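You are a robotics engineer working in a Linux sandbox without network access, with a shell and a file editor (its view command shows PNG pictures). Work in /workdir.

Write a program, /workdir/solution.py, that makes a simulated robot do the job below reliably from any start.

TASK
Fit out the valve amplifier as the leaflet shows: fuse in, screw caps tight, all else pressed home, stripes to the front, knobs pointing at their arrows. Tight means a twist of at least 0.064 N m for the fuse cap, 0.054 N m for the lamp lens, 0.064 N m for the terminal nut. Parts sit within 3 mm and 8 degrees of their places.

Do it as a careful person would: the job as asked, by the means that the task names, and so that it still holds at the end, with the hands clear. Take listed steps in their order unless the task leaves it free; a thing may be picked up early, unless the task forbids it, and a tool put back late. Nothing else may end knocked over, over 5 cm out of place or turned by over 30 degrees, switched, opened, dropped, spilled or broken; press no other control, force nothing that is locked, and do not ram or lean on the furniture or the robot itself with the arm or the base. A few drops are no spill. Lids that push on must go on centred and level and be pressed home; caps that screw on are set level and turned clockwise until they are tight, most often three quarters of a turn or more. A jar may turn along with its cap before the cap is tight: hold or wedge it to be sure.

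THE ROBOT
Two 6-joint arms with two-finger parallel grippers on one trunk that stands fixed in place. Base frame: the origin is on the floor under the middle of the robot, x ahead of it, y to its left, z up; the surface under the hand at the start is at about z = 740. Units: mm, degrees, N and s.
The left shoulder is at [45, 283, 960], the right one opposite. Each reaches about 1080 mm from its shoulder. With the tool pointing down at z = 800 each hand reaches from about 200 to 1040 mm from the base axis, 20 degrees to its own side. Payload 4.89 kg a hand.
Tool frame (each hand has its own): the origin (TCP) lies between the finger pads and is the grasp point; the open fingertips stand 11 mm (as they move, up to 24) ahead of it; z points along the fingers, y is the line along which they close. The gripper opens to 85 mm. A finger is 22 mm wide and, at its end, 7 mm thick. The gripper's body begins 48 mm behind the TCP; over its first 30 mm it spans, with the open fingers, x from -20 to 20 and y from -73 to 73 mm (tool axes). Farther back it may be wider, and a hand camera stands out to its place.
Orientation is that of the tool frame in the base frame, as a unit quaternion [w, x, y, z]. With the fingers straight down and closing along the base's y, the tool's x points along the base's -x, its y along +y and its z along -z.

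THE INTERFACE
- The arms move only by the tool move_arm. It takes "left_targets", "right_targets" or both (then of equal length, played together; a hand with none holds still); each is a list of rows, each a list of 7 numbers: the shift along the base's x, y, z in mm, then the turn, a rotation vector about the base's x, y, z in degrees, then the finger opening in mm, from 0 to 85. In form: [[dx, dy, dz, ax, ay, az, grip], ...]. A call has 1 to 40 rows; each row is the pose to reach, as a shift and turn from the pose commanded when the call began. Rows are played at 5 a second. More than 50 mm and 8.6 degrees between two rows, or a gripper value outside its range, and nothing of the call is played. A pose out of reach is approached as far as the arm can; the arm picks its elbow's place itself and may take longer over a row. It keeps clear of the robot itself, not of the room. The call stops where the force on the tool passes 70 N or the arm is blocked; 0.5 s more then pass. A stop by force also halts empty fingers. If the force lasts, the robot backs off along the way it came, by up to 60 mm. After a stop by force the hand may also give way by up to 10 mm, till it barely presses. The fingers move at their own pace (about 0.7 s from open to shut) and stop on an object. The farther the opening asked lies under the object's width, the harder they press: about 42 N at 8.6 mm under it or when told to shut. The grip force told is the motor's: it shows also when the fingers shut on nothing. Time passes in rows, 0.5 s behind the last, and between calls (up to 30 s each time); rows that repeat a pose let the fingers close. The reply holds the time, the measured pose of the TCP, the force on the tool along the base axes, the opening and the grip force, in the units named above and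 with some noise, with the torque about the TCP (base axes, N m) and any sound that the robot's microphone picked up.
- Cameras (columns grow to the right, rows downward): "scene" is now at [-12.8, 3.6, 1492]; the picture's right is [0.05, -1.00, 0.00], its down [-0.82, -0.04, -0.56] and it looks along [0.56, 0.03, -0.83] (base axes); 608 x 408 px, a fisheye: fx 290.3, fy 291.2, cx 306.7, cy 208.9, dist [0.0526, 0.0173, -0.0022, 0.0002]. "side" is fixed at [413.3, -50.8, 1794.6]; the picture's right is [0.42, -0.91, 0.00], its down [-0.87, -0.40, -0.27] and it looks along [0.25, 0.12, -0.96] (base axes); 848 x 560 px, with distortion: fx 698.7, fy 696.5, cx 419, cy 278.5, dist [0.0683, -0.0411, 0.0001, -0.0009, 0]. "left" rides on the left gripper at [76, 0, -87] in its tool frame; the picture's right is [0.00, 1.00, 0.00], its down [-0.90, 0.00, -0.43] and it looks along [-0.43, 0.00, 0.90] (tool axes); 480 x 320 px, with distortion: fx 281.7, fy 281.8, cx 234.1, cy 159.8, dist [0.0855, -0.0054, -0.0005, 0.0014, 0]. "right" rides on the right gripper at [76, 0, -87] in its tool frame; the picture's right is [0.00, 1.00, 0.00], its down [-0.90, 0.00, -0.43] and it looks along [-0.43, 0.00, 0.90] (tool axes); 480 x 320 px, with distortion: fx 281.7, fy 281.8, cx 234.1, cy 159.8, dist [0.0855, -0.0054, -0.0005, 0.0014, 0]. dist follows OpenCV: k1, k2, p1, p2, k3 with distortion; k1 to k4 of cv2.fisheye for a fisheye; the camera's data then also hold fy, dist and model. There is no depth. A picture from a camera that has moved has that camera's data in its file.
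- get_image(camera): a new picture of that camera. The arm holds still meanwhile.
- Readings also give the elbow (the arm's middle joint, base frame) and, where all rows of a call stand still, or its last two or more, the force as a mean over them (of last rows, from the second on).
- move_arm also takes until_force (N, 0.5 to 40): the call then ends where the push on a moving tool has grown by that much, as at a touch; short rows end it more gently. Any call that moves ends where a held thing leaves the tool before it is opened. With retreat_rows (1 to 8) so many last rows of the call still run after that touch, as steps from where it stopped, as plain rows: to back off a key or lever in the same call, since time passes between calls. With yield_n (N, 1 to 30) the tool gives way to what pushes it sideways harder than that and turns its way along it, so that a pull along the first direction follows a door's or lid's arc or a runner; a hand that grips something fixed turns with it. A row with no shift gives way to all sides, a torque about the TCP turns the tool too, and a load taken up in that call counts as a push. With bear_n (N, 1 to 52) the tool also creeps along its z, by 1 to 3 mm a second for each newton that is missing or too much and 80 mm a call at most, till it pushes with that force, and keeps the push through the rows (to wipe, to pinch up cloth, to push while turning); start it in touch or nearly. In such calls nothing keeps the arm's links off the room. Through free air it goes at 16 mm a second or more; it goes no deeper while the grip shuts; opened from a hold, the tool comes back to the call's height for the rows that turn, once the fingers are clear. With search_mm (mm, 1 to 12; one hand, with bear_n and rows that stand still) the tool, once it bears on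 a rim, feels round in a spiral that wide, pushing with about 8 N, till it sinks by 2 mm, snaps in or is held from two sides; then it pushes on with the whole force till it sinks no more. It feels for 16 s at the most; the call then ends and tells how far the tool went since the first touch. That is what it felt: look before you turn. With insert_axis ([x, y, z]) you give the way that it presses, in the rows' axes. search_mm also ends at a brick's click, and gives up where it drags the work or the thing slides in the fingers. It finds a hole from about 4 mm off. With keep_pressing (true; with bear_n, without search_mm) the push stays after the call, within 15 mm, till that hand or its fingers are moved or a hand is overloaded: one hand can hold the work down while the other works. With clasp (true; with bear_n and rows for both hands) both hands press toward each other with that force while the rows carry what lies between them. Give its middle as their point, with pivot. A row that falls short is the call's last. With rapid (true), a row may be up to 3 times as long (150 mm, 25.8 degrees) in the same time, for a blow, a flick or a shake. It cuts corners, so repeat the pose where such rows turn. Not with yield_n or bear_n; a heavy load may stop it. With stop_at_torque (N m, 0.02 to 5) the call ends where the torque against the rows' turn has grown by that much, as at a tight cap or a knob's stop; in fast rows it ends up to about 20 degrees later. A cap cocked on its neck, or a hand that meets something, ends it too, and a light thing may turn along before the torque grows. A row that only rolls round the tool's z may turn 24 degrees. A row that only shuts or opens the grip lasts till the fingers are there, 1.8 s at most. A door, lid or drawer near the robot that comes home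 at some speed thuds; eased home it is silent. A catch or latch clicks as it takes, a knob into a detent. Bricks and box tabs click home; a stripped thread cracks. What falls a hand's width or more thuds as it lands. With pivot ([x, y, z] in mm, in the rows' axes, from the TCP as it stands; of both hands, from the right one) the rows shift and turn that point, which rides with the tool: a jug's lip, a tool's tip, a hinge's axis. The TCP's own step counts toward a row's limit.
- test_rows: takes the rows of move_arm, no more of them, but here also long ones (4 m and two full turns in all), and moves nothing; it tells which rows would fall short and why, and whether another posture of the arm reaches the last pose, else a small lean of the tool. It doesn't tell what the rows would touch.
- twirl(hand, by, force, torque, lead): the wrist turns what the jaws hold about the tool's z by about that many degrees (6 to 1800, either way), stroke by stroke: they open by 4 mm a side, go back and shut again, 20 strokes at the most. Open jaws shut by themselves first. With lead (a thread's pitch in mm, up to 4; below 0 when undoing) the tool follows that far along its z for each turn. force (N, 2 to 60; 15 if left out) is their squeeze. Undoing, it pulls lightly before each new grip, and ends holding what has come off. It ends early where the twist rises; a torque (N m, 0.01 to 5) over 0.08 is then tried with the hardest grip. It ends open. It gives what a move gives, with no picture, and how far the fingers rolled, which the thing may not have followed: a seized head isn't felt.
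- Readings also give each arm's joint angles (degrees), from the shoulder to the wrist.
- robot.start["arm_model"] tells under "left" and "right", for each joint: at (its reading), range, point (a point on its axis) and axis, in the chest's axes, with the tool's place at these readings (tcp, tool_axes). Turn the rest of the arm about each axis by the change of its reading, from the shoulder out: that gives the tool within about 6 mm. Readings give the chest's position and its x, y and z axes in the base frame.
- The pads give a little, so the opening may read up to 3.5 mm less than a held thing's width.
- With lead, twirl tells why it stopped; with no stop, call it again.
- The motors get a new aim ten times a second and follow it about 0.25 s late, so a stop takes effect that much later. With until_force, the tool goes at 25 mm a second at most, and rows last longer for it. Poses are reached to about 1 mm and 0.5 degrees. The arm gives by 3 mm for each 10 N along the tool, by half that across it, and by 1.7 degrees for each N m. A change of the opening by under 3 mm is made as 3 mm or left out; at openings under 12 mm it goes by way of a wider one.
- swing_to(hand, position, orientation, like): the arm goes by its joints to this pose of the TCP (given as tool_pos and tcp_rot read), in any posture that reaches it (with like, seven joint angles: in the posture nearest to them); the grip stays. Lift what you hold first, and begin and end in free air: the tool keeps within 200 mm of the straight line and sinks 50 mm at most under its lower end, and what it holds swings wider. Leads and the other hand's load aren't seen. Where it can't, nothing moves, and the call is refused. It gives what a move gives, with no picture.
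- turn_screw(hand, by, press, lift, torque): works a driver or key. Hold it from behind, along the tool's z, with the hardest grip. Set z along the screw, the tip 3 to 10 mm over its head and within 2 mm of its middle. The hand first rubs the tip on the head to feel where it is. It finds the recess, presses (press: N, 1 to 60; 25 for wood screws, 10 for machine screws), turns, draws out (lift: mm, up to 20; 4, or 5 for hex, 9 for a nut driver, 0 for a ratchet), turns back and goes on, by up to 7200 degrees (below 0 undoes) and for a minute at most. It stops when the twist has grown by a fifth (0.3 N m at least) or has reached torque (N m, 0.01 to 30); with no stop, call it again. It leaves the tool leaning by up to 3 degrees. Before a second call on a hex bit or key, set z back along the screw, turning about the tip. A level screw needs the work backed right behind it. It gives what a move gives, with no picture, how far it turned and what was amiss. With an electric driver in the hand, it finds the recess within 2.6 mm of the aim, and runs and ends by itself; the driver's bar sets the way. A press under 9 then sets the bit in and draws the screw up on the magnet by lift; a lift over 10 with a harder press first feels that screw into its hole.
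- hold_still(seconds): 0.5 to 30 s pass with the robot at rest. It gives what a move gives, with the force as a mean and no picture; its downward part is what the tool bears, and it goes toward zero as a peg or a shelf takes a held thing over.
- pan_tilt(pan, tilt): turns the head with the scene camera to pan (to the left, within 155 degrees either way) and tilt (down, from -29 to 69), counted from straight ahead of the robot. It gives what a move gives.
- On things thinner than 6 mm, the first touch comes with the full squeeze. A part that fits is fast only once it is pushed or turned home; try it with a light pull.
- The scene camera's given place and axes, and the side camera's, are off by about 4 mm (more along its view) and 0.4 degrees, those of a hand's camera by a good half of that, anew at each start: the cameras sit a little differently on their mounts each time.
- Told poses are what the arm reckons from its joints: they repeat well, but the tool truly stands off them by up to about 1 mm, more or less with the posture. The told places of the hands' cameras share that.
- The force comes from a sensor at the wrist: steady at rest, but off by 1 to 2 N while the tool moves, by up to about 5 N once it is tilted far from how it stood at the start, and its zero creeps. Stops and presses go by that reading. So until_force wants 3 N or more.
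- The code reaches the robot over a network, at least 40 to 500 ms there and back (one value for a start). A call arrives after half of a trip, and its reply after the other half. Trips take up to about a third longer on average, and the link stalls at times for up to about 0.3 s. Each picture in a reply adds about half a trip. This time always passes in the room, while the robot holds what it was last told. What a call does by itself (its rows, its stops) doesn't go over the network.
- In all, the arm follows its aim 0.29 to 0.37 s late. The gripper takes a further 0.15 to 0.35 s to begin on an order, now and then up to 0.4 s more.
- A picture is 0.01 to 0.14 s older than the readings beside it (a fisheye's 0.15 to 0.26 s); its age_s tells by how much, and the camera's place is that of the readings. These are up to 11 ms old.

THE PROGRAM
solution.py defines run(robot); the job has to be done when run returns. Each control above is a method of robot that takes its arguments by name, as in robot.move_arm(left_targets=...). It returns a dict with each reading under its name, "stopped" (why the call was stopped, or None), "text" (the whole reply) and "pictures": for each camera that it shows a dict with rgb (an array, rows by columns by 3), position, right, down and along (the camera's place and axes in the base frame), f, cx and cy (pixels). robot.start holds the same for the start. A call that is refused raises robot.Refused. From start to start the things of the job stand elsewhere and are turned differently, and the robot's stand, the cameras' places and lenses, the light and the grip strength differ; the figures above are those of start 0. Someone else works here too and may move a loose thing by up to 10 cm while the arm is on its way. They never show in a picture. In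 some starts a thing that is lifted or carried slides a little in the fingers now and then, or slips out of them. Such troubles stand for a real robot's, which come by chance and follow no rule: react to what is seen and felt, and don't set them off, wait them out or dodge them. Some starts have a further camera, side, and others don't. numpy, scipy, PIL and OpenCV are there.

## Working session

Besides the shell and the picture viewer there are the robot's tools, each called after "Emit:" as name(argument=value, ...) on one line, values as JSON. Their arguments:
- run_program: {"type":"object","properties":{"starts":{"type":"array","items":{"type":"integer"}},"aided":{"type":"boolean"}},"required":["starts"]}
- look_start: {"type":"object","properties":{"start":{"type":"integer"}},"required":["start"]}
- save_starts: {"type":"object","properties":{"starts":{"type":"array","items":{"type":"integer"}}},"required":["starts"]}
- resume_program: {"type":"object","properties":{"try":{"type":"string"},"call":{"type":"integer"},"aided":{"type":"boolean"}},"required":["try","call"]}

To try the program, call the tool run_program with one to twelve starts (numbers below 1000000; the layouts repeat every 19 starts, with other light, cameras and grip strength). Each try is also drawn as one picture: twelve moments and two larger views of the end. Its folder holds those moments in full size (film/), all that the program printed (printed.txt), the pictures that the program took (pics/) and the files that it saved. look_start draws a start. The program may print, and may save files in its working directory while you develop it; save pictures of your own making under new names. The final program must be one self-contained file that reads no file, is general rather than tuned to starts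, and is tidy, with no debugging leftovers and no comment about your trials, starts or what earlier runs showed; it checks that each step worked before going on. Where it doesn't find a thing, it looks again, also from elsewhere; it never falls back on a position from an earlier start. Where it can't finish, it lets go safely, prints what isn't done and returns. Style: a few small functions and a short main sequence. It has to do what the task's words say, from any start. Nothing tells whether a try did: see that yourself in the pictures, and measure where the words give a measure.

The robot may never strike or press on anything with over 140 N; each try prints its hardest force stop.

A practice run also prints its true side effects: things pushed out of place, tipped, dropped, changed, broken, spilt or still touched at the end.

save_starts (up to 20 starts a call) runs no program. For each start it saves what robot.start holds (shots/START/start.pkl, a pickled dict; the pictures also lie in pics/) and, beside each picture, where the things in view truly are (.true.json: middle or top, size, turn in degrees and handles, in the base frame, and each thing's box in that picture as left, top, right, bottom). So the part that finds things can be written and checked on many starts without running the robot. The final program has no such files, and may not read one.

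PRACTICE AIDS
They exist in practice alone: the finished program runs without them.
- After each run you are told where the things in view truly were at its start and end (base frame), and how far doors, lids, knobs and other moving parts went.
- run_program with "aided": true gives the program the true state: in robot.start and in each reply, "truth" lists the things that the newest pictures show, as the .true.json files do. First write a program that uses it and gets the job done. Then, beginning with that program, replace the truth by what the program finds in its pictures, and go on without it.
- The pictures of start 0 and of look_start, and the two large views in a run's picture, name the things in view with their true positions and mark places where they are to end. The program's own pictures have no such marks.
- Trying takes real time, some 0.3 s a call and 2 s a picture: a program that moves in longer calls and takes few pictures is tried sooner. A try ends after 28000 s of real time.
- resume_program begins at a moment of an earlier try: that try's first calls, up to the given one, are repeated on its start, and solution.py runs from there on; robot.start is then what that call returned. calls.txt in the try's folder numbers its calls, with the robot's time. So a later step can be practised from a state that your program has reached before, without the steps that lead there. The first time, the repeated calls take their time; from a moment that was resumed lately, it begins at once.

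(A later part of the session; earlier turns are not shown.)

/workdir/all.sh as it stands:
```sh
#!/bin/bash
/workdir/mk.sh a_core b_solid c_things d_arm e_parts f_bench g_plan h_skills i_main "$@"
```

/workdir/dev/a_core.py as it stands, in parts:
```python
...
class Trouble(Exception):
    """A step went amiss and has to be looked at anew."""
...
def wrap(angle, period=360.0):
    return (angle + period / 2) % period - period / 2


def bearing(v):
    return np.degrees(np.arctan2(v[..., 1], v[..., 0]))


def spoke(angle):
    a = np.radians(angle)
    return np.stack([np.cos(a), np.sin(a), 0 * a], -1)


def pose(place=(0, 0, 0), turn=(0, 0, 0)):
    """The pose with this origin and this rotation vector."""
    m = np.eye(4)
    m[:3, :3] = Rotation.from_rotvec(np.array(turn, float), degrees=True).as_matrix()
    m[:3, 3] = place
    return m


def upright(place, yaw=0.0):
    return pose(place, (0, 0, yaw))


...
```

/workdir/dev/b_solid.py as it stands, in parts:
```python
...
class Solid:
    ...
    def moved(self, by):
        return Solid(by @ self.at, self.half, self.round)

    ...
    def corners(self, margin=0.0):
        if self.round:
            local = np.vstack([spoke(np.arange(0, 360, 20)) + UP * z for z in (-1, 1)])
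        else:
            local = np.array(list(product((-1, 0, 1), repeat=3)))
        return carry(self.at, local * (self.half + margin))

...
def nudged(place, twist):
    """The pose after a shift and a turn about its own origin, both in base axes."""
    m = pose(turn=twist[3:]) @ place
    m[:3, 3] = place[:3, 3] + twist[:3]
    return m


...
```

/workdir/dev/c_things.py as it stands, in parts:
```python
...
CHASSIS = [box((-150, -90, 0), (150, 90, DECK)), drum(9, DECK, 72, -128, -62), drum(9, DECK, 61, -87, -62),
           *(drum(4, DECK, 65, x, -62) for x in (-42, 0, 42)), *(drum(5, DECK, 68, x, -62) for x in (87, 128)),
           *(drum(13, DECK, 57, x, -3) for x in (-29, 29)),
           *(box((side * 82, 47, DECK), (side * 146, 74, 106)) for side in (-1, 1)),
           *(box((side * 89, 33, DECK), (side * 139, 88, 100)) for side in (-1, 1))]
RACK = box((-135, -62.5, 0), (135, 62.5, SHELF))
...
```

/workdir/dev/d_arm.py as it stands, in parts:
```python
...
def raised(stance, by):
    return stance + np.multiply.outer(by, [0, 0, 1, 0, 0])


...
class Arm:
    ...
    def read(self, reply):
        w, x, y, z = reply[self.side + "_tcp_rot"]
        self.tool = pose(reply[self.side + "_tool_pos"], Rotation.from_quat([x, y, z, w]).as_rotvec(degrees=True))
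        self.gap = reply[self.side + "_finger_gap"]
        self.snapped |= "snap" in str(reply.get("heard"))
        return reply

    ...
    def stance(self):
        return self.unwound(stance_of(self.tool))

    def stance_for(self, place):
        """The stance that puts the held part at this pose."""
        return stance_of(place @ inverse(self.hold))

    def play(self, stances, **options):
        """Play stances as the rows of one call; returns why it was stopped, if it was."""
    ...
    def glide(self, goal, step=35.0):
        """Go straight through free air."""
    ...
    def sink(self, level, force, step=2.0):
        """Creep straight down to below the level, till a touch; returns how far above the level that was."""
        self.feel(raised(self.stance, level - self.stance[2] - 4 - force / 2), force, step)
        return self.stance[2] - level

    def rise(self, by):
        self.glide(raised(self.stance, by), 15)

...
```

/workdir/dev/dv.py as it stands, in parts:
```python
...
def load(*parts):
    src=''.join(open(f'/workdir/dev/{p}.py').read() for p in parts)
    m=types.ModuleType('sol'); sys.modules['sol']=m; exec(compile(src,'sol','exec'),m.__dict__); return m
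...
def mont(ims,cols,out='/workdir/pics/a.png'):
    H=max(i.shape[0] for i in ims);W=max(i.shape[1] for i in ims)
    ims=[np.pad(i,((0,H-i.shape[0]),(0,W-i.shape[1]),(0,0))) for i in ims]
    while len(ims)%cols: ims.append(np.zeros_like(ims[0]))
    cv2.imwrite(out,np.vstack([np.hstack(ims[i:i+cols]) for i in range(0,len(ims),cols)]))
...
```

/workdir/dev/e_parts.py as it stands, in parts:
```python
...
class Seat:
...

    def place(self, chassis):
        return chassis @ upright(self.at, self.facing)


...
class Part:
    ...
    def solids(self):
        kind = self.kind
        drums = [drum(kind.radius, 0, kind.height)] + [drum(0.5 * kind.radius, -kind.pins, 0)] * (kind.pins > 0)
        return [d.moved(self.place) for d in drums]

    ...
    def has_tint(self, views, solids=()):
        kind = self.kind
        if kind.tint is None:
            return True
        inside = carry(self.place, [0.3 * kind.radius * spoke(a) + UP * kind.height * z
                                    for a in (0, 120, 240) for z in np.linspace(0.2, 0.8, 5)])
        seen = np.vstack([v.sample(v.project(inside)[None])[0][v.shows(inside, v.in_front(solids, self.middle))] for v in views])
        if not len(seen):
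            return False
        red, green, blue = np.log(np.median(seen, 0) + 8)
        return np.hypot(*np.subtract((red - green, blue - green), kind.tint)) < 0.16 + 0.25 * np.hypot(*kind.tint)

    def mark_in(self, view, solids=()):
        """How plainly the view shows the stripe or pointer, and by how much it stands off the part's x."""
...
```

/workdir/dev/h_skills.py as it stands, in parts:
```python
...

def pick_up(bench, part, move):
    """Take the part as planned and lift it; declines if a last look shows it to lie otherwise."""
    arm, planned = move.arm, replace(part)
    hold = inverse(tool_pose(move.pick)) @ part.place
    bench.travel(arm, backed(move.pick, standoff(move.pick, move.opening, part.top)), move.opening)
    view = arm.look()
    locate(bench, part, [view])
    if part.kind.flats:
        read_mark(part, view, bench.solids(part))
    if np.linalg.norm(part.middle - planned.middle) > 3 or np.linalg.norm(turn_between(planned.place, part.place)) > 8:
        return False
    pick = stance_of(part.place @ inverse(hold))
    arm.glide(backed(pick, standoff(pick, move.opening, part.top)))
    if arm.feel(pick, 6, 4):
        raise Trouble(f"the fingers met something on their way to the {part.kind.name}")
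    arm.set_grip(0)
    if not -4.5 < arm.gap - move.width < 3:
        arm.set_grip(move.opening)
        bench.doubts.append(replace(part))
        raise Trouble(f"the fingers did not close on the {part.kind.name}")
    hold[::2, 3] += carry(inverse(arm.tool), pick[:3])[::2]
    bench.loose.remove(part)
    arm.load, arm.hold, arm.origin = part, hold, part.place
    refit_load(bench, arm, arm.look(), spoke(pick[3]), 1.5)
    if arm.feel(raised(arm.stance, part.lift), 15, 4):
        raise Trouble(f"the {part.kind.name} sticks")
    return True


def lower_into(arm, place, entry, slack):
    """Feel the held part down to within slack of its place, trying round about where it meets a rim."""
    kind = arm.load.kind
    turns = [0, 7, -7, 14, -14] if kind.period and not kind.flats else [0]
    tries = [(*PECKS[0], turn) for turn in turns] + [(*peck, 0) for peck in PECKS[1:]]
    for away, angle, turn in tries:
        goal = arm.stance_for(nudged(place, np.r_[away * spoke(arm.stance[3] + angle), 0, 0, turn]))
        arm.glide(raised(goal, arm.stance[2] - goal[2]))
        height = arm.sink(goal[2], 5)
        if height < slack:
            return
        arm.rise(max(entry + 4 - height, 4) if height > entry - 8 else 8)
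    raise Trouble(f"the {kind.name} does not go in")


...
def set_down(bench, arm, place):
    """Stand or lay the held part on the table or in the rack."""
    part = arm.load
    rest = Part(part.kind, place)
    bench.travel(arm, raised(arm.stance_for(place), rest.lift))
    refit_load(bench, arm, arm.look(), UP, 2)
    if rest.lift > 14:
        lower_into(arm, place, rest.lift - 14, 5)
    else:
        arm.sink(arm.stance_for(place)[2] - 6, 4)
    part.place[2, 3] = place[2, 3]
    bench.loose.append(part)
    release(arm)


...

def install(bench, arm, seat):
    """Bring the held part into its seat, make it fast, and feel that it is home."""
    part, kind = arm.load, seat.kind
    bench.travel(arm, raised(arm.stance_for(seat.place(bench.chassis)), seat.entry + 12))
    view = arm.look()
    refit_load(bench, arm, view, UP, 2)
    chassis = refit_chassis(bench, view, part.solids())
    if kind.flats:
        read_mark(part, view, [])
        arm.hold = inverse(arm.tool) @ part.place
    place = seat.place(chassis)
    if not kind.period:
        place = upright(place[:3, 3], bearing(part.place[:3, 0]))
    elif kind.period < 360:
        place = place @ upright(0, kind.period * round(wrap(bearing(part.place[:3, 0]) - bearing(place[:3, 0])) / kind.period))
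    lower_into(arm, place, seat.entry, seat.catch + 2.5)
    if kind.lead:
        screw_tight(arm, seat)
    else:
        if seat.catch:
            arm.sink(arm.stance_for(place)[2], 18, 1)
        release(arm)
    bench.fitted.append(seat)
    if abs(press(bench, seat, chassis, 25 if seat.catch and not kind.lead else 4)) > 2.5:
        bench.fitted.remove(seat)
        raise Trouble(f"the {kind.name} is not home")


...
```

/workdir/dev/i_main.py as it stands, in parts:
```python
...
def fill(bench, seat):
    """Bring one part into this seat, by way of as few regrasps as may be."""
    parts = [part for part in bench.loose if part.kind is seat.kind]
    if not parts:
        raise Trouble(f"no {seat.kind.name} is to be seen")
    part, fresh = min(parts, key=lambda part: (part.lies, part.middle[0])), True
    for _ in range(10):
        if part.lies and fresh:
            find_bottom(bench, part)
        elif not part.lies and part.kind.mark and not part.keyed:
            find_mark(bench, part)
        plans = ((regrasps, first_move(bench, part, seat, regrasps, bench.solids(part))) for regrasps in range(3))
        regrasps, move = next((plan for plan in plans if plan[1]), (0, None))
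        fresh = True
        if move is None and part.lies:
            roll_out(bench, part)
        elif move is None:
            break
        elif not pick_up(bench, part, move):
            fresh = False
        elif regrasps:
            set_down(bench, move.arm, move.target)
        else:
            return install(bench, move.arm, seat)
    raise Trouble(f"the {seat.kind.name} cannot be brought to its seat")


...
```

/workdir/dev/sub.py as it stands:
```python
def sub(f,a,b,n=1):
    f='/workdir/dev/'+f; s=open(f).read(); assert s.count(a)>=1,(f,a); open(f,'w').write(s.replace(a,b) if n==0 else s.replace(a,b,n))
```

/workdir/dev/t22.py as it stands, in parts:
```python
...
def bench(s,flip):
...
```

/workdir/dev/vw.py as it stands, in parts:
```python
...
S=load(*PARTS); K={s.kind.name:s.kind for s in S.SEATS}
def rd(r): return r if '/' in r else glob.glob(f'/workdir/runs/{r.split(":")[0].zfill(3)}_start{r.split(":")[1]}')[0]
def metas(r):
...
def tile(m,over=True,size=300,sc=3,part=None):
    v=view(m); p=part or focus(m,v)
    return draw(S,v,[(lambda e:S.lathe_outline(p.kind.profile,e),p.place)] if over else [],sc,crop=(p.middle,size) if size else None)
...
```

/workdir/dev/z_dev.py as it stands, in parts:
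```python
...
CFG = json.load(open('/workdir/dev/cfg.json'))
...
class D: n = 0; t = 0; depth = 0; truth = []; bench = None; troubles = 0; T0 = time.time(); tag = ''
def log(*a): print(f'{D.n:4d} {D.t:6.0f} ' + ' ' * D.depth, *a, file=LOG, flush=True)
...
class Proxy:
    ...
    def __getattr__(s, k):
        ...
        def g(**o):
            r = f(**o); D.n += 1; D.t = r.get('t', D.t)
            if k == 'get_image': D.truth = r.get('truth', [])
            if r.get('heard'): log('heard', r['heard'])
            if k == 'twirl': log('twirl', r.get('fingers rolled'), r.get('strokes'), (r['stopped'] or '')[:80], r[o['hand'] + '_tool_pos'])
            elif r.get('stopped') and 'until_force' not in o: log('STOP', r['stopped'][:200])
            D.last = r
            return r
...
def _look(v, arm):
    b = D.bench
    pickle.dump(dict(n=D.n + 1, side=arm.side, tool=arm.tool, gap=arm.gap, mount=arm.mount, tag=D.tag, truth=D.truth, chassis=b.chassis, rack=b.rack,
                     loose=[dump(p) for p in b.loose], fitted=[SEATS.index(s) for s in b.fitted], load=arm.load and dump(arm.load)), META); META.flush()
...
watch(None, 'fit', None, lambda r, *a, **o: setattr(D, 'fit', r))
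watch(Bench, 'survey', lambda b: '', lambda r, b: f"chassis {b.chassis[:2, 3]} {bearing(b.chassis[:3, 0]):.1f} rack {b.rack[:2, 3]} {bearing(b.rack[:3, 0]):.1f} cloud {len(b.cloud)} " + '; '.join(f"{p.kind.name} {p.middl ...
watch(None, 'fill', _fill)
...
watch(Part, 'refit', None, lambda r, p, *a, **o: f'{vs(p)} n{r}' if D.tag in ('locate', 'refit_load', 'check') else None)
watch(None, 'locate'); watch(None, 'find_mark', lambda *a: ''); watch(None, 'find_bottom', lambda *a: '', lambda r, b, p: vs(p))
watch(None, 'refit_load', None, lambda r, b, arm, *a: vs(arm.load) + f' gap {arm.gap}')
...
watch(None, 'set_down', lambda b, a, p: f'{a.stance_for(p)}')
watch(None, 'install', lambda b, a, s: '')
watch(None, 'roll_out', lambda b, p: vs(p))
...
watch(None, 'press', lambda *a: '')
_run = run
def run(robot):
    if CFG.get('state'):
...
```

View /workdir/pics/a.png

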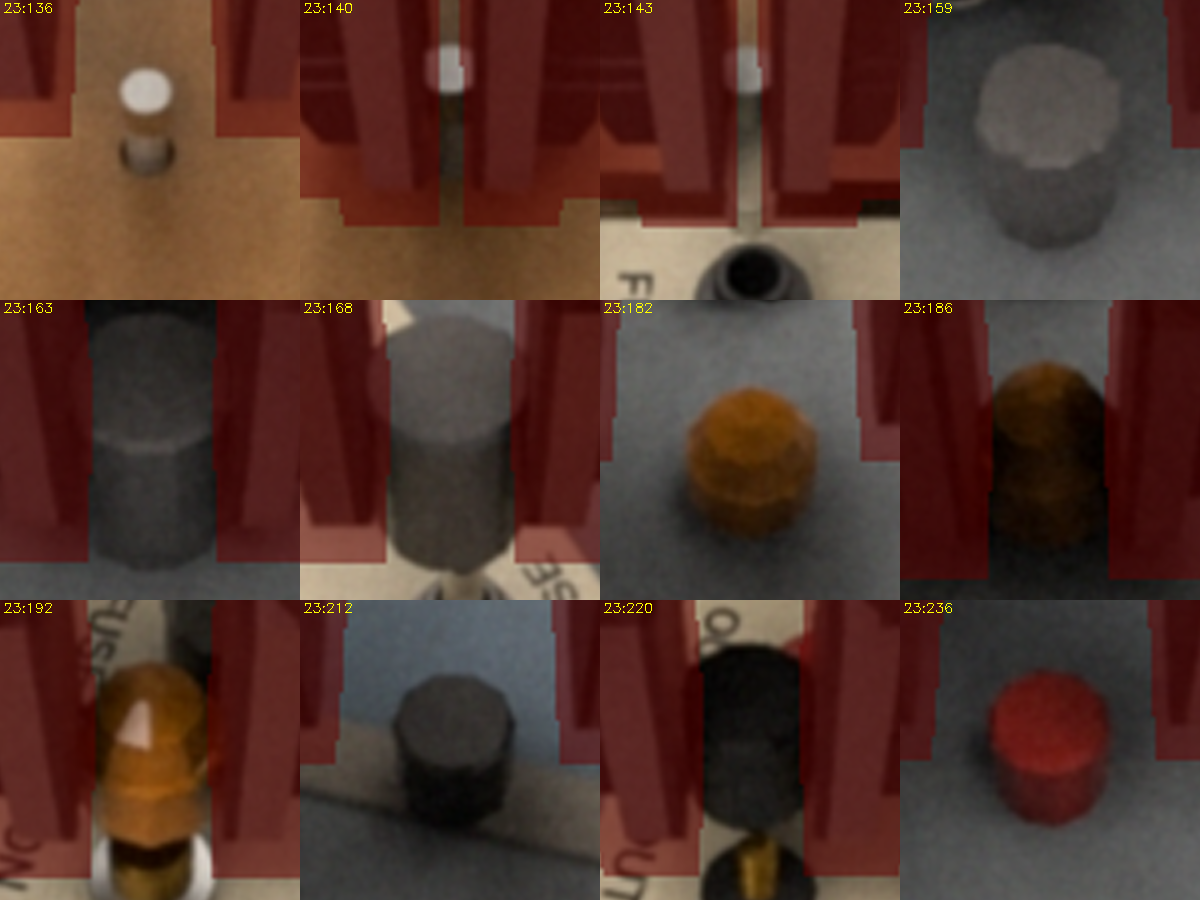

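```bash
cd /workdir/dev; python - <<'E'
from sub import sub
sub('e_parts.py','''        red, green, blue = np.log(np.median(seen, 0) + 8)
        return np.hypot(*np.subtract((red - green, blue - green), kind.tint)) < 0.16 + 0.25 * np.hypot(*kind.tint)
''','''        red, green, blue = np.log(np.median(seen, 0) + 8)
        misses = np.outer(np.linspace(1, 2, 11), kind.tint) - (red - green, blue - green)
        return np.linalg.norm(misses, axis=1).min() < 0.16 + 0.3 * np.hypot(*kind.tint)
''')
sub('e_parts.py','''    def place(self, chassis):
        return chassis @ upright(self.at, self.facing)
''','''    def place(self, chassis, like=None):
        """The pose of the part at home; of all that will do, the one that is turned most like the given pose."""
        home, period = chassis @ upright(self.at, self.facing), self.kind.period
        turn = 0 if like is None else wrap(bearing(like[:3, 0]) - bearing(home[:3, 0]))
        return home @ upright(0, period * round(turn / period) if period else turn)
''')
sub('h_skills.py','''def install(bench, arm, seat):''','''def install(bench, arm, seat, target):''')
sub('h_skills.py','arm.stance_for(seat.place(bench.chassis)), seat.entry','arm.stance_for(seat.place(bench.chassis, target)), seat.entry')
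s=open('h_skills.py').read()
a=s.index('    place = seat.place(chassis)\n'); b=s.index('    lower_into(arm, place, seat.entry')
s=s[:a]+'    place = seat.place(chassis, target)\n'+s[b:]
a=s.index('    kind = arm.load.kind\n    turns'); b=s.index('    raise Trouble(f"the {kind.name} does not go in")')
s=s[:a]+'''    kind = arm.load.kind
    for turn in (0, 7, -7, 14, -14) if kind.period and not kind.flats else (0, 0):
        goal = arm.stance_for(place @ upright(0, turn))
        arm.glide(raised(goal, arm.stance[2] - goal[2]))
        if arm.sink(goal[2], 5) > slack:
            arm.play([arm.stance] * 2, bear_n=8, search_mm=3, insert_axis=[0, 0, -1])
        if arm.stance[2] - goal[2] < slack:
            return
        arm.rise(6)
'''+s[b:]
s=s.replace('def lower_into(arm, place, entry, slack)','def lower_into(arm, place, slack)').replace('lower_into(arm, place, rest.lift - 14, 5)','lower_into(arm, place, 5)').replace('lower_into(arm, place, seat.entry, seat','lower_into(arm, place, seat')
a=s.index('PECKS = '); b=s.index('def pick_up')
s=s[:a]+s[b:]
open('h_skills.py','w').write(s)
sub('i_main.py','install(bench, move.arm, seat)','install(bench, move.arm, seat, move.target)')
sub('z_dev.py',"lambda b, a, s: ''","lambda *a: ''")
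sub('z_dev.py',"            elif r.get('stopped') and","            elif 'search_mm' in o: log('search', [k for k in o if 'targ' in k][0][:1], r[[k for k in o if 'targ' in k][0][:-7] + 'tool_pos'], r[[k for k in o if 'targ' in k][0][:-7] + 'contact_force'], (r['stopped'] or '')[:150], {k: v for k, v in r.items() if not k.startswith(('left', 'right', 'chest', 'head')) and k not in ('t', 'text', 'stopped', 'pictures', 'truth')})\n            elif r.get('stopped') and")
sub('z_dev.py',"_run = run\n","""if CFG.get('offset'):
    _low = lower_into
    def lower_into(arm, place, slack):
        d = CFG['offset'] * spoke(np.random.uniform(0, 360)); log('offset', d, 'aim', arm.stance_for(place))
        return _low(arm, nudged(place, np.r_[d, 0, 0, 0]), slack)
_run = run
""")
sub('z_dev.py',"for p in b.loose if p.score))","for p in b.loose if p.score).replace('screening ', ''))")
E
echo '{"troubles":1,"offset":1.5}' > cfg.json; ../all.sh z_dev
```

```text
(no output)
```

Emit:
run_program(starts=[23,32,24], aided=true)

```text
start 23: the program ran to its end; ended at 611 s after 252 calls; force stops 0; side effects: none; picture: runs/021_start23/film.png
truly, at the start (base frame, mm): amplifier chassis middle [640.0, 95.0, 793.0], turned -90.0 degrees; cartridge fuse middle [496.0, 373.0, 760.0], turned 87.0 degrees; output valve middle [703.0, 295.0, 807.0], turned 87.0 degrees; output valve middle [706.0, 363.0, 807.0], turned 87.0 degrees; rectifier valve middle [633.0, 298.0, 796.0], turned 87.0 degrees; driver valve middle [493.0, 305.0, 780.0], turned 87.0 degrees; driver valve middle [563.0, 301.0, 780.0], turned 87.0 degrees; filter capacitor middle [413.0, 366.0, 754.0], turned 163.0 degrees; filter capacitor middle [473.0, 75.0, 754.0], turned -73.0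 degrees; screening can middle [508.0, -114.0, 755.0], turned -87.0 degrees; screening can middle [443.0, -88.0, 755.0], turned -104.0 degrees; pointer knob middle [636.0, -97.0, 748.0], turned 56.0 degrees; pointer knob middle [696.0, -179.0, 748.0], turned -102.0 degrees; pointer knob middle [590.0, -136.0, 748.0], turned -106.0 degrees; fuse cap middle [499.0, -178.0, 753.0], turned -104.0 degrees; lamp lens middle [687.0, -137.0, 749.0], turned -94.0 degrees
truly, at the end (base frame, mm): amplifier chassis middle [640.0, 95.0, 793.0], turned -90.0 degrees; cartridge fuse middle [578.0, 223.0, 808.0], turned -15.0 degrees; output valve middle [703.0, 295.0, 807.0], turned 87.0 degrees; output valve middle [706.0, 363.0, 807.0], turned 87.0 degrees; rectifier valve middle [633.0, 298.0, 796.0], turned 87.0 degrees; driver valve middle [493.0, 305.0, 780.0], turned 87.0 degrees; driver valve middle [563.0, 301.0, 780.0], turned 87.0 degrees; filter capacitor middle [413.0, 366.0, 754.0], turned 163.0 degrees; filter capacitor middle [473.0, 75.0, 754.0], turned -73.0 degrees; screening can middle [508.0, -114.0, 755.0], turned -87.0 degrees; screening can middle [443.0, -88.0, 755.0], turned -104.0 degrees; pointer knob middle [636.0, -97.0, 748.0], turned 56.0 degrees; pointer knob middle [696.0, -179.0, 748.0], turned -102.0 degrees; pointer knob middle [590.0, -136.0, 748.0], turned -106.0 degrees; fuse cap middle [578.0, 223.0, 815.0], turned -25.0 degrees; lamp lens middle [578.0, 182.0, 803.0], turned -122.0 degrees
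Looking again: the black nut cannot be brought to its seat.
Looking again: no black nut is to be seen.
dev stop

start 32: the program ran to its end; ended at 1139 s after 390 calls; force stops 0; side effects: none; picture: runs/021_start32/film.png
truly, at the start (base frame, mm): amplifier chassis middle [740.0, 45.0, 793.0], turned -90.0 degrees; cartridge fuse middle [629.0, 325.0, 760.0], turned 91.0 degrees; output valve middle [839.0, 259.0, 807.0], turned 91.0 degrees; output valve middle [839.0, 327.0, 807.0], turned 91.0 degrees; rectifier valve middle [769.0, 258.0, 796.0], turned 91.0 degrees; driver valve middle [630.0, 257.0, 780.0], turned 91.0 degrees; driver valve middle [699.0, 258.0, 780.0], turned 91.0 degrees; filter capacitor middle [557.0, 135.0, 754.0], turned -102.0 degrees; filter capacitor middle [542.0, 311.0, 754.0], turned 122.0 degrees; screening can middle [624.0, -171.0, 755.0], turned -98.0 degrees; screening can middle [570.0, 43.0, 755.0], turned 143.0 degrees; pointer knob middle [743.0, -184.0, 748.0], turned -159.0 degrees; pointer knob middle [747.0, -231.0, 748.0], turned -83.0 degrees; pointer knob middle [578.0, -111.0, 748.0], turned -93.0 degrees; fuse cap middle [757.0, -141.0, 753.0], turned -121.0 degrees; lamp lens middle [802.0, -165.0, 749.0], turned -85.0 degrees
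truly, at the end (base frame, mm): amplifier chassis middle [740.0, 45.0, 793.0], turned -90.0 degrees; output valve middle [839.0, 259.0, 807.0], turned 91.0 degrees; output valve middle [839.0, 327.0, 807.0], turned 91.0 degrees; rectifier valve middle [769.0, 258.0, 796.0], turned 91.0 degrees; driver valve middle [630.0, 257.0, 780.0], turned 91.0 degrees; driver valve middle [699.0, 258.0, 780.0], turned 91.0 degrees; filter capacitor middle [557.0, 135.0, 754.0], turned -102.0 degrees; filter capacitor middle [542.0, 311.0, 754.0], turned 122.0 degrees; screening can middle [624.0, -171.0, 755.0], turned -98.0 degrees; screening can middle [570.0, 43.0, 755.0], turned 143.0 degrees; pointer knob middle [743.0, -184.0, 748.0], turned -159.0 degrees; pointer knob middle [678.0, 45.0, 801.0], turned -87.0 degrees; pointer knob middle [678.0, 87.0, 801.0], turned -90.0 degrees; fuse cap middle [678.0, 173.0, 815.0], turned -100.0 degrees; lamp lens middle [678.0, 132.0, 803.0], turned -82.0 degrees; terminal nut middle [678.0, -42.0, 803.0], turned 125.0 degrees
Looking again: the mark of the knob is not to be seen.
Looking again: the mark of the knob is not to be seen.
dev stop

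start 24: the program ran to its end; ended at 1348 s after 447 calls; force stops 0; side effects: none; picture: runs/021_start24/film.png
truly, at the start (base frame, mm): amplifier chassis middle [690.0, 95.0, 793.0], turned -90.0 degrees; cartridge fuse middle [584.0, 384.0, 760.0], turned 90.0 degrees; output valve middle [794.0, 316.0, 807.0], turned 90.0 degrees; output valve middle [794.0, 384.0, 807.0], turned 90.0 degrees; rectifier valve middle [724.0, 316.0, 796.0], turned 90.0 degrees; driver valve middle [584.0, 316.0, 780.0], turned 90.0 degrees; driver valve middle [654.0, 316.0, 780.0], turned 90.0 degrees; filter capacitor middle [478.0, 327.0, 754.0], turned 27.0 degrees; filter capacitor middle [479.0, 191.0, 754.0], turned 43.0 degrees; screening can middle [629.0, -265.0, 755.0], turned 71.0 degrees; screening can middle [761.0, -130.0, 755.0], turned 87.0 degrees; pointer knob middle [699.0, -85.0, 748.0], turned -92.0 degrees; pointer knob middle [706.0, -152.0, 748.0], turned -92.0 degrees; pointer knob middle [664.0, -156.0, 748.0], turned -91.0 degrees; fuse cap middle [557.0, -191.0, 753.0], turned -99.0 degrees; lamp lens middle [616.0, -124.0, 749.0], turned -53.0 degrees
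truly, at the end (base frame, mm): amplifier chassis middle [690.0, 95.0, 793.0], turned -90.0 degrees; cartridge fuse middle [628.0, 223.0, 808.0], turned -2.0 degrees; output valve middle [794.0, 316.0, 807.0], turned 90.0 degrees; output valve middle [794.0, 384.0, 807.0], turned 90.0 degrees; rectifier valve middle [724.0, 316.0, 796.0], turned 90.0 degrees; driver valve middle [584.0, 316.0, 780.0], turned 90.0 degrees; driver valve middle [654.0, 316.0, 780.0], turned 90.0 degrees; filter capacitor middle [655.0, 386.0, 781.0], turned -136.0 degrees; filter capacitor middle [479.0, 191.0, 754.0], turned 43.0 degrees; screening can middle [629.0, -265.0, 755.0], turned 71.0 degrees; screening can middle [761.0, -130.0, 755.0], turned 87.0 degrees; pointer knob middle [628.0, 95.0, 801.0], turned -89.0 degrees; pointer knob middle [628.0, 53.0, 801.0], turned -83.0 degrees; pointer knob middle [628.0, 137.0, 801.0], turned -89.0 degrees; fuse cap middle [627.0, 223.0, 815.0], turned -170.0 degrees; lamp lens middle [628.0, 182.0, 803.0], turned 23.0 degrees
Looking again: the knob is not where it was seen.
Looking again: the capacitor is not where it was seen.
dev stop
```

```bash
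cd /workdir; grep -h -E "fill|offset|sink|search|TROUBLE|heard" runs/021_start24/log.txt | cut -c1-330 | head -60; grep -E -A3 "survey ->|fill ====.* 3 " runs/021_start23/log.txt | cut -c1-400 | tail -12
```

```text
 129    219  fill =========== 0 fuse real 134 cpu 22
 143    257    offset [1.  1.1 0. ] aim [627.6 223.8 839.9 -30.1  -0. ]
 145    262    sink -> 16.4 F5 [628.4 225.1 856.3 -30.3  -0.3] [0.1, 0.2, 0.5]
 146    268    search l [628.8, 223.1, 838.1] [-0.7, 0.1, 0.7] stopped in row 2 (left hand): it sank and bears again, or is held from two sides; the commanded pose is now the measured one {'the left tool went since the first touch': [0.4, -1.9, -18.1], 'stopped in row 2 (left hand)': 'it sank and bears again, or is held from two
 151    279     sink -> -1.1 F4 [627.6 224.1 848.5 -29.7  -0. ] [0.3, 0.8, 0.6]
 152    280  fill =========== 1 fuse cap real 166 cpu 23
 165    303    offset [-0.5 -1.4  0. ] aim [ 628.1  224.   838.4 -105.1   -0. ]
 167    309    sink -> 1.5 F5 [ 627.6  222.7  839.9 -104.7    0.1] [0.7, 0.2, 0.6]
 173    387     sink -> -0.3 F4 [627.8 224.  852.6 -45.    0.2] [0.4, 0.0, 0.9]
 174    389  fill =========== 2 lamp lens real 237 cpu 24
 188    412    offset [-0.8  1.3  0. ] aim [628.  182.1 822.4  74.9  -0. ]
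 190    418    sink -> 1.9 F5 [628.1 182.9 824.3  75.2  -0.4] [3.0, -0.9, -0.3]
 196    488     sink -> 0.2 F4 [628.2 182.8 836.6 -60.1   0.1] [-0.4, -0.2, 1.2]
 197    489  fill =========== 3 black nut real 300 cpu 25
 209    510    offset [1.4 0.6 0. ] aim [628.1 -32.9 823.7 -90.1  -0. ]
 211    516    sink -> 11.8 F5 [629.1 -32.9 835.5 -90.   -0.1] [-0.6, -0.5, 0.6]
 212    518    search l [628.3, -33.6, 828.5] [-0.7, 0.0, 1.3] stopped in row 2 (left hand): it sank and bears again, or is held from two sides; the commanded pose is now the measured one {'the left tool went since the first touch': [-0.8, -0.5, -6.7], 'stopped in row 2 (left hand)': 'it sank and bears again, or is held from two
 220    698     sink -> 0.8 F4 [628.7 -32.6 835.8 -44.8   0.2] [0.4, -0.2, 1.0]
 221    699  fill =========== 4 red nut real 432 cpu 26
 235    721    offset [1.5 0.  0. ] aim [ 628.4    8.   824.1 -105.1   -0. ]
 237    726    sink -> 11.1 F5 [ 629.2    8.4  835.2 -105.5    0.4] [-0.4, 0.8, 0.0]
 238    733    search l [628.3, 8.4, 828.9] [1.0, 1.3, 0.8] stopped in row 2 (left hand): it sank and bears again, or is held from two sides; the commanded pose is now the measured one {'the left tool went since the first touch': [-0.2, 0.1, -0.3], 'stopped in row 2 (left hand)': 'it sank and bears again, or is held from two sid
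 246    912     sink -> 0.6 F4 [629.3   8.  835.6 -45.    0.3] [1.0, 0.4, 1.3]
 247    914  fill =========== 5 knob real 578 cpu 27
 252    922  TROUBLE the knob is not where it was seen ['run', 'fill', 'find_mark', 'locate']
 306   1018  fill =========== 5 knob real 637 cpu 36
 323   1057    offset [-0.6 -1.4  0. ] aim [627.8 136.5 820.   78.2  -0. ]
 325   1062    sink -> 11.7 F5 [627.3 136.  831.7  77.8  -0.3] [-0.3, 0.9, 0.6]
 326   1068    search r [628.4, 137.0, 821.4] [-2.0, 0.2, 1.7] stopped in row 2 (right hand): it sank and bears again, or is held from two sides; the commanded pose is now the measured one {'the right tool went since the first touch': [0.6, 0.7, 0.1], 'stopped in row 2 (right hand)': 'it sank and bears again, or is held from two
 327   1072    sink -> 1.4 F18 [628.3 137.  821.4  77.8  -0.6] [-1.1, 0.3, 1.8]
 332   1083     heard snap
 332   1083     sink -> 0.2 F25 [628.5 137.  833.   60.3   0.1] [-0.8, 0.4, 1.2]
 333   1084  fill =========== 6 knob real 674 cpu 37
 351   1115    offset [ 0.3 -1.5  0. ] aim [627.6  94.9 819.9 104.7   0. ]
 353   1120    sink -> 11.3 F5 [627.9  93.9 831.2 104.7   0. ] [-0.5, 1.3, 0.0]
 354   1126    search r [628.4, 94.9, 821.4] [-2.1, 0.5, 1.5] stopped in row 2 (right hand): it sank and bears again, or is held from two sides; the commanded pose is now the measured one {'the right tool went since the first touch': [0.4, 0.7, 0.1], 'stopped in row 2 (right hand)': 'it sank and bears again, or is held from two 
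 355   1129    heard snap
 355   1129    sink -> 0.4 F18 [628.1  95.  820.3 104.7  -0.5] [-2.2, -0.8, -0.7]
 360   1140     sink -> 0.4 F25 [627.2  95.4 833.  104.7  -0. ] [-0.9, 0.8, 0.9]
 361   1142  fill =========== 7 knob real 708 cpu 38
 378   1172    offset [1.4 0.6 0. ] aim [628.3  52.  820.2 -74.5  -0. ]
 380   1177    sink -> 11.9 F5 [630.4  52.3 832.1 -74.6   0.2] [-1.3, 0.4, 0.9]
 381   1183    search r [627.5, 52.9, 821.4] [-1.3, 0.0, 1.8] stopped in row 2 (right hand): it sank and bears again, or is held from two sides; the commanded pose is now the measured one {'the right tool went since the first touch': [-2.9, 0.3, -10.8], 'stopped in row 2 (right hand)': 'it sank and bears again, or is held from t
 382   1186    sink -> 1.3 F18 [628.2  53.2 821.5 -74.6   0.2] [-1.4, 0.5, 1.0]
 387   1198     heard snap
 387   1198     sink -> 0.2 F25 [629.   52.  833.  -75.1   0.2] [-1.0, 0.4, 1.4]
 388   1200  fill =========== 8 capacitor real 743 cpu 39
 411   1265    sink -> 6.1 F4 [495.8  40.5 770.1 102.1  -0.1] [-1.5, 0.8, 0.6]
 434   1315    offset [1.4 0.4 0. ] aim [648.3 375.4 804.3  57.4  35. ]
 436   1321    sink -> -0.6 F5 [649.5 376.2 803.7  57.7  35.1] [-1.3, -1.3, -0.6]
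 447   1347  TROUBLE the capacitor is not where it was seen ['run', 'fill', 'find_mark', 'locate']
 129    213  fill =========== 0 fuse real 132 cpu 22
 129    213   pick_up left [496.8 372.5 790.1 402.4   0. ] w6 o20 c16.9 to [578.6 223.3 792.1]
 135    237    refit -> fuse [496.4 372.6 760. ] S177 q0.52 | err [ 0.4 -0.4  0. ] dyaw 0 tilt 0 n44
--
 198    520  fill =========== 3 black nut real 326 cpu 25
 198    520  TROUBLE the black nut cannot be brought to its seat ['run', 'fill']
 198    520  let_go 
 199    522  survey 
 252    610  survey -> chassis [639.9  95.1] -90.0 rack [600.1 333.9] -2.6 cloud 49087 red nut 494,28 0.48; knob 637,-97 0.39; knob 590,-135 0.33; knob 696,-179 0.32; can 508,-113L 0.22; capacitor 478,78L 0.22; capacitor 412,362L 0.21; can 443,-87L 0.17
 252    610  fill =========== 3 black nut real 382 cpu 36
 252    610  TROUBLE no black nut is to be seen ['run', 'fill']
 252    610  END real 382 cpu 36
```

```bash
cd /workdir/dev; grep -B14 TROUBLE ../runs/021_start32/log.txt | cut -c1-150 | head -16;  grep -B3 TROUBLE ../runs/021_start24/log.txt | cut -c1-150 | head -4; sed -n '/=== 8 cap/,$p' ../runs/021_start24/log.txt | cut -c1-170; sed -n '/=== 7 knob/,/=== 8/p' ../runs/021_start24/log.txt | cut -c1-170 | head -16
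python - <<'E'
from vw import *
A=metas('21:32'); B=metas('21:24')
ks=[n for n,m in A.items() if m['tag']=='find_mark'][-7:]
ims=[tile(A[n],0,240,3) for n in ks]+[tile(B[253],1,240,3)]+[tile(m,1,240,1.6) for n,m in B.items() if n>388][:12]
mont(ims,5)
E
```

```text
 310   1004    refit -> knob [797.3  93.  798.4] S0 q0.43 | err [119.3   6.   -2.6] dyaw 0 tilt 0 n50
 310   1004    mark_in -> 0.04 48.5
 312   1007    refit -> knob [798.1  92.9 798.4] S0 q0.38 | err [120.1   5.9  -2.6] dyaw 0 tilt 0 n50
 312   1007    mark_in -> 0.02 92.7
 314   1010    refit -> knob [798.4  97.2 798.4] S0 q0.34 | err [120.4  10.2  -2.6] dyaw 0 tilt 0 n57
 314   1010    mark_in -> 0.03 -113.7
 316   1012    refit -> knob [797.5  92.7 798.4] S0 q0.40 | err [119.5   5.7  -2.6] dyaw 0 tilt 0 n49
 316   1012    mark_in -> 0.04 69.8
 318   1016    refit -> knob [794.3  95.5 798.4] S0 q0.34 | err [116.3   8.5  -2.6] dyaw 0 tilt 0 n57
 318   1016    mark_in -> 0.04 -49.3
 320   1020    refit -> knob [800.8  95.9 798.4] S0 q0.33 | err [122.8   8.9  -2.6] dyaw 0 tilt 0 n57
 320   1020    mark_in -> 0.04 -102.3
 322   1022    refit -> knob [796.8  92.6 798.4] S0 q0.39 | err [118.8   5.6  -2.6] dyaw 0 tilt 0 n48
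 322   1022    mark_in -> 0.04 57.2
 322   1022  TROUBLE the mark of the knob is not to be seen ['run', 'fill', 'find_mark']
--
 247    914  fill =========== 5 knob real 578 cpu 27
 247    914   find_mark 
 252    922    refit -> knob [ 662.8 -157.9  748.5] S0 q0.14 | err [-43.2  -5.9   0.5] dyaw 2 tilt 0 n57
 252    922  TROUBLE the knob is not where it was seen ['run', 'fill', 'find_mark', 'locate']
 388   1200  fill =========== 8 capacitor real 743 cpu 39
 388   1200   find_bottom 
 397   1221    refit -> capacitor [478.  327.1 753.3] L117 q0.34 | err [ 0.   0.1 -0.7] yaw 27 tilt 90 n178
 397   1221    end_shade -> -1.086
 397   1221    end_shade -> -0.369
 397   1221   find_bottom -> capacitor [478.  327.1 753.3] L117 q0.50 | err [ 0.   0.1 -0.7] yaw 27 tilt 90
 397   1221   pick_up right [475.5 332.  770.  117.3   0. ] w27 o41 c8.5 to [500.7  13.6 753.3]
 401   1246    refit -> capacitor [478.1 326.8 753.3] L117 q0.32 | err [ 0.1 -0.2 -0.7] yaw 27 tilt 90 n88
 405   1253    refit -> capacitor [477.9 327.2 753.3] L117 q0.35 | err [-0.1  0.2  0.3] yaw 27 tilt 90 n45
 405   1253    refit_load -> capacitor [478.1 326.8 753.3] L117 q0.50 | err [ 0.1 -0.2  0.3] yaw 27 tilt 90 gap 26.9
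 406   1255   set_down [494.9  40.4 770.  102.3  -0. ]
 410   1261    refit -> capacitor [496.3  34.3 768.6] L102 q0.27 | err [ 0.3 -0.7  0.6] yaw 12 tilt 90 n45
 410   1261    refit_load -> capacitor [496.3  34.3 767.7] L102 q0.50 | err [ 0.3 -0.7 -0.3] yaw 12 tilt 90 gap 26.9
 411   1265    sink -> 6.1 F4 [495.8  40.5 770.1 102.1  -0.1] [-1.5, 0.8, 0.6]
 413   1269   find_bottom 
 419   1281    refit -> capacitor [490.2  32.5 753.3] L102 q0.37 | err [ 0.2 -1.5 -0.7] yaw -168 tilt 90 n178
 419   1281    end_shade -> -1.114
 419   1281    end_shade -> -0.528
 419   1281   find_bottom -> capacitor [490.2  32.5 753.3] L102 q0.50 | err [ 0.2 -1.5 -0.7] yaw -168 tilt 90
 419   1281   pick_up right [485.4  54.3 765.1 102.4 -55. ] w27 o41 c11.5 to [654.4 384.8 760. ]
 425   1297    refit -> capacitor [489.9  33.1 753.3] L102 q0.48 | err [-0.1 -0.9 -0.7] yaw -168 tilt 90 n89
 429   1305    refit -> capacitor [489.8  33.6 753.3] L102 q0.58 | err [-0.2 -0.4  0.3] yaw -168 tilt 90 n24
 429   1305    refit_load -> capacitor [489.9  33.1 753.3] L102 q0.50 | err [-0.1 -0.9  0.3] yaw -168 tilt 90 gap 26.9
 430   1308   set_down [648.3 375.4 804.3  57.4  35. ]
 434   1315    refit -> capacitor [655.6 385.6 806.6] S57 q0.67 | err [ 0.6 -0.4 -0.4] dyaw 103 tilt 0 n24
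 434   1315    refit_load -> capacitor [655.6 385.6 806. ] S57 q0.50 | err [ 0.6 -0.4 -1. ] dyaw 103 tilt 0 gap 26.9
 434   1315    offset [1.4 0.4 0. ] aim [648.3 375.4 804.3  57.4  35. ]
 436   1321    sink -> -0.6 F5 [649.5 376.2 803.7  57.7  35.1] [-1.3, -1.3, -0.6]
 438   1325   find_mark 
 441   1328    refit -> capacitor [655.5 385.8 781.5] S58 q0.49 | err [ 0.5 -0.2  0.5] dyaw 104 tilt 0 n89
 441   1328    mark_in -> 0.01 176.8
 447   1347    refit -> capacitor [654.5 386.7 781.5] S58 q0.69 | err [-0.5  0.7  0.5] dyaw 104 tilt 0 n89
 447   1347  TROUBLE the capacitor is not where it was seen ['run', 'fill', 'find_mark', 'locate']
 447   1347  END real 834 cpu 59
 361   1142  fill =========== 7 knob real 708 cpu 38
 361   1142   find_mark 
 366   1152    refit -> knob [ 705.9 -151.8  748.5] S0 q0.38 | err [-0.1  0.2  0.5] dyaw 2 tilt 0 n57
 366   1152    mark_in -> 1.33 -2.1
 366   1152   pick_up right [ 705.9 -151.8  767.9  282.9    0. ] w22 o36 c10.5 to [627.9  53.1 792. ]
 369   1158    refit -> knob [ 706.1 -151.   748.5] S-2 q0.34 | err [0.1 1.  0.5] dyaw -0 tilt 0 n63
 369   1158    mark_in -> 0.91 -7.3
 373   1164    refit -> knob [ 706.1 -150.8  748.5] S-9 q0.34 | err [ 1.1  1.2 -0.5] dyaw -7 tilt 0 n33
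 373   1164    refit_load -> knob [ 706.1 -151.   748.5] S-9 q0.48 | err [ 1.1  1.  -0.5] dyaw -7 tilt 0 gap 22.8
 374   1167   install 
 378   1172    refit -> knob [627.9  53.  824.5] S-0 q0.29 | err [-0.1  1.  -0.5] dyaw -7 tilt 0 n34
 378   1172    refit_load -> knob [627.9  53.  824.6] S-0 q0.48 | err [-0.1  1.  -0.4] dyaw -7 tilt 0 gap 22.8
 378   1172    refit_chassis -> [ 0.2 -0.4 -0.1] 0.2 q0.81 n85 err [-0.  -0.3]
 378   1172    mark_in -> 1.20 -0.3
 378   1172    offset [1.4 0.6 0. ] aim [628.3  52.  820.2 -74.5  -0. ]
 380   1177    sink -> 11.9 F5 [630.4  52.3 832.1 -74.6   0.2] [-1.3, 0.4, 0.9]Traceback (most recent call last):
  File "<stdin>", line 4, in <module>
  File "/workdir/dev/vw.py", line 24, in tile
    v=view(m); p=part or focus(m,v)
  File "/workdir/dev/vw.py", line 17, in view
    b=m['file']; p=json.load(open(b+'.json')); p['rgb']=cv2.imread(b+'.png')[...,::-1]
      ~^^^^^^^^
KeyError: 'file'
```

View /workdir/pics/a.png

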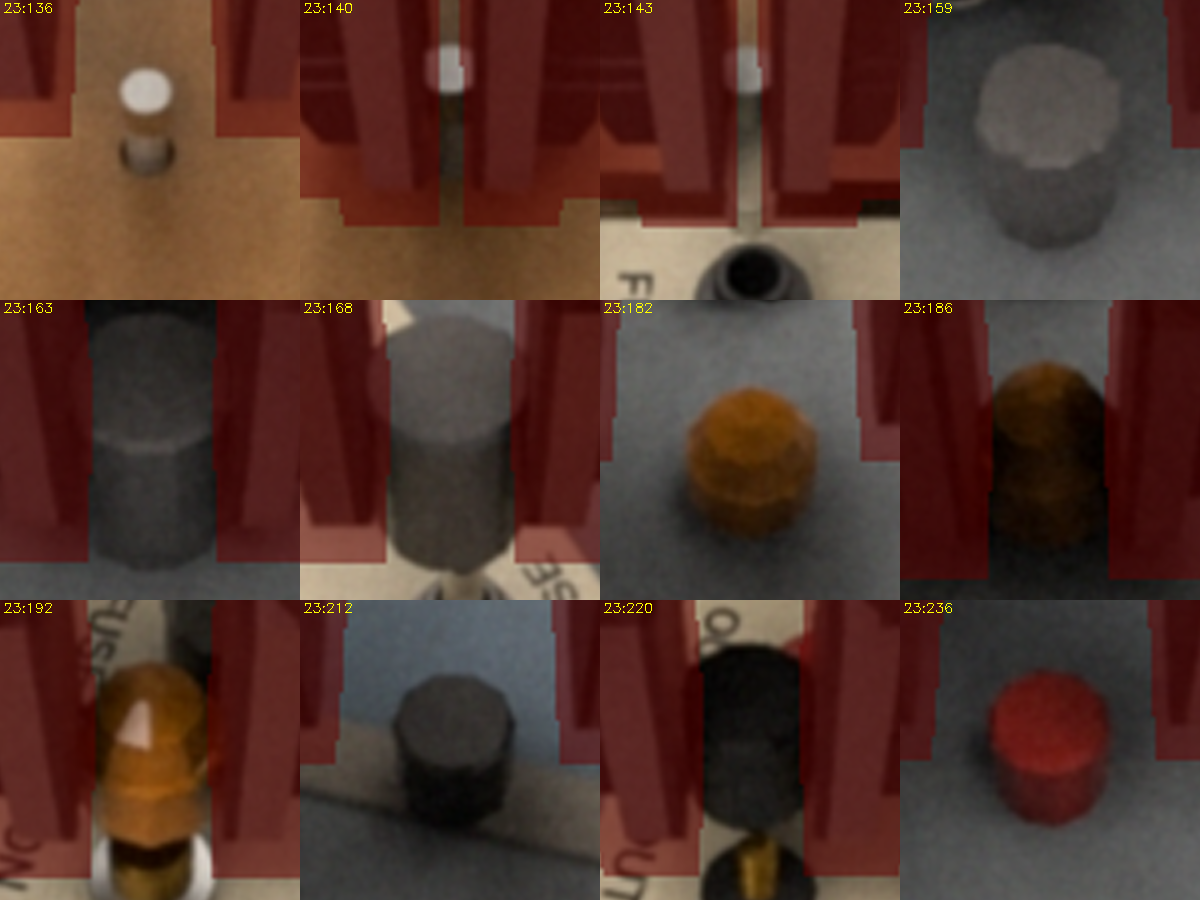

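```bash
cd /workdir/dev; rm ../pics/a.png; python - <<'E'
from sub import sub
sub('z_dev.py',"if k == 'get_image': D.truth = r.get('truth', [])","if k == 'get_image': D.truth = r.get('truth', []); p = dict(r['pictures'][o['camera']]); p['jpg'] = cv2.imencode('.jpg', p.pop('rgb'), [cv2.IMWRITE_JPEG_QUALITY, 98, cv2.IMWRITE_JPEG_SAMPLING_FACTOR, cv2.IMWRITE_JPEG_SAMPLING_FACTOR_444])[1]; D.pic = p")
sub('z_dev.py',"dict(n=D.n + 1,","dict(n=D.n, pic=D.pic,")
sub('vw.py',"""    b=m['file']; p=json.load(open(b+'.json')); p['rgb']=cv2.imread(b+'.png')[...,::-1]
""","""    if 'pic' in m: p=dict(m['pic']); p['rgb']=cv2.imdecode(p['jpg'],1)
    else: b=m['file']; p=json.load(open(b+'.json')); p['rgb']=cv2.imread(b+'.png')[...,::-1]
""")
sub('vw.py',"""    fs=[(f""","""    if 'pic' in m: return out
    fs=[(f""")
E
python - <<'E'
from vw import *
for r in ('21:32','21:24'):
    A=metas(r); print(len(A),[n for n,m in A.items() if 'file' not in m], len(glob.glob(rd(r)+'/pics/*.png')))
E
grep -n -E "survey ->|TROUBLE" ../runs/021_start32/log.txt ../runs/021_start24/log.txt | cut -c1-420; sed -n '/=== 7 knob/,$p' ../runs/021_start32/log.txt | cut -c1-150 | head -8
```

```text
109 [355, 357, 363] 113
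112 [78, 420] 116
../runs/021_start32/log.txt:2: 130    196  survey -> chassis [739.   44.1] -90.2 rack [733.1 291. ] 0.5 cloud 42544 red nut 691,-171 0.50; black nut 667,-261 0.44; lamp lens 802,-165 0.42; knob 747,-231 0.39; fuse cap 758,-141 0.37; knob 578,-111 0.35; capacitor 551,133L 0.31; capacitor 537,307L 0.29; can 569,43L 0.21; can 624,-171L 0.20; knob 797,92 0.17
../runs/021_start32/log.txt:142: 322   1022  TROUBLE the mark of the knob is not to be seen ['run', 'fill', 'find_mark']
../runs/021_start32/log.txt:145: 375   1105  survey -> chassis [738.9  44.3] -89.9 rack [733.1 290.9] 0.5 cloud 42544 capacitor 551,132L 0.30; capacitor 537,307L 0.30; can 569,43L 0.21; can 624,-171L 0.20; knob 801,93 0.15
../runs/021_start32/log.txt:162: 390   1138  TROUBLE the mark of the knob is not to be seen ['run', 'fill', 'find_mark']
../runs/021_start24/log.txt:2: 129    219  survey -> chassis [690.4  95.5] -90.1 rack [689.2 350.9] -0.1 cloud 53672 red nut 502,123 0.44; black nut 512,-212 0.31; lamp lens 616,-125 0.29; knob 664,-156 0.27; knob 706,-152 0.24; capacitor 476,196L 0.24; capacitor 476,333L 0.24; knob 699,-85 0.23; fuse cap 557,-192 0.23; can 761,-129L 0.15; can 630,-264L 0.14
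../runs/021_start24/log.txt:86: 252    922  TROUBLE the knob is not where it was seen ['run', 'fill', 'find_mark', 'locate']
../runs/021_start24/log.txt:89: 306   1018  survey -> chassis [689.8  95.1] -90.0 rack [689.4 350.8] -0.1 cloud 53672 capacitor 476,333L 0.25; capacitor 476,196L 0.25; knob 706,-152 0.25; knob 699,-85 0.24; knob 635,-81 0.23; can 761,-129L 0.15; can 630,-264L 0.14
../runs/021_start24/log.txt:185: 447   1347  TROUBLE the capacitor is not where it was seen ['run', 'fill', 'find_mark', 'locate']
 305    996  fill =========== 7 knob real 688 cpu 30
 305    996   find_mark 
 310   1004    refit -> knob [797.3  93.  798.4] S0 q0.43 | err [119.3   6.   -2.6] dyaw 0 tilt 0 n50
 310   1004    mark_in -> 0.04 48.5
 312   1007    refit -> knob [798.1  92.9 798.4] S0 q0.38 | err [120.1   5.9  -2.6] dyaw 0 tilt 0 n50
 312   1007    mark_in -> 0.02 92.7
 314   1010    refit -> knob [798.4  97.2 798.4] S0 q0.34 | err [120.4  10.2  -2.6] dyaw 0 tilt 0 n57
 314   1010    mark_in -> 0.03 -113.7
```

```bash
cd /workdir/dev; cat > cl.py <<'E'
from vw import *
def plot(cloud,parts=(),solids=(),k=.8):
    im=np.zeros((int(760*k),int(1300*k),3),np.uint8); f=lambda q:(int((650-q[1])*k),int((1080-q[0])*k))
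    for q in cloud[np.argsort(cloud[:,2])][::1]:
        cv2.circle(im,f(q),1,tuple(int(x) for x in cv2.applyColorMap(np.uint8([[min(255,20+1.5*(q[2]-740))]]),cv2.COLORMAP_JET)[0,0]),-1)
    for s in solids: cv2.polylines(im,[cv2.convexHull(np.array([f(c) for c in s.corners()]))],True,(255,255,255),1)
    return im
if __name__=='__main__':
    ims=[]
    for r in sys.argv[1:]:
        st=pickle.load(open(sorted(glob.glob(rd(r)+'/state*.pkl'))[0],'rb'))
        ims.append(plot(st['cloud'],solids=[s for k,p,_ in st['loose'] for s in S.Part(K[k],p).solids()]+[S.RACK.moved(st['rack']),S.CHASSIS[0].moved(st['chassis'])]))
    mont(ims,1)
E
python cl.py 21:23 21:32
```

```text
(no output)
```

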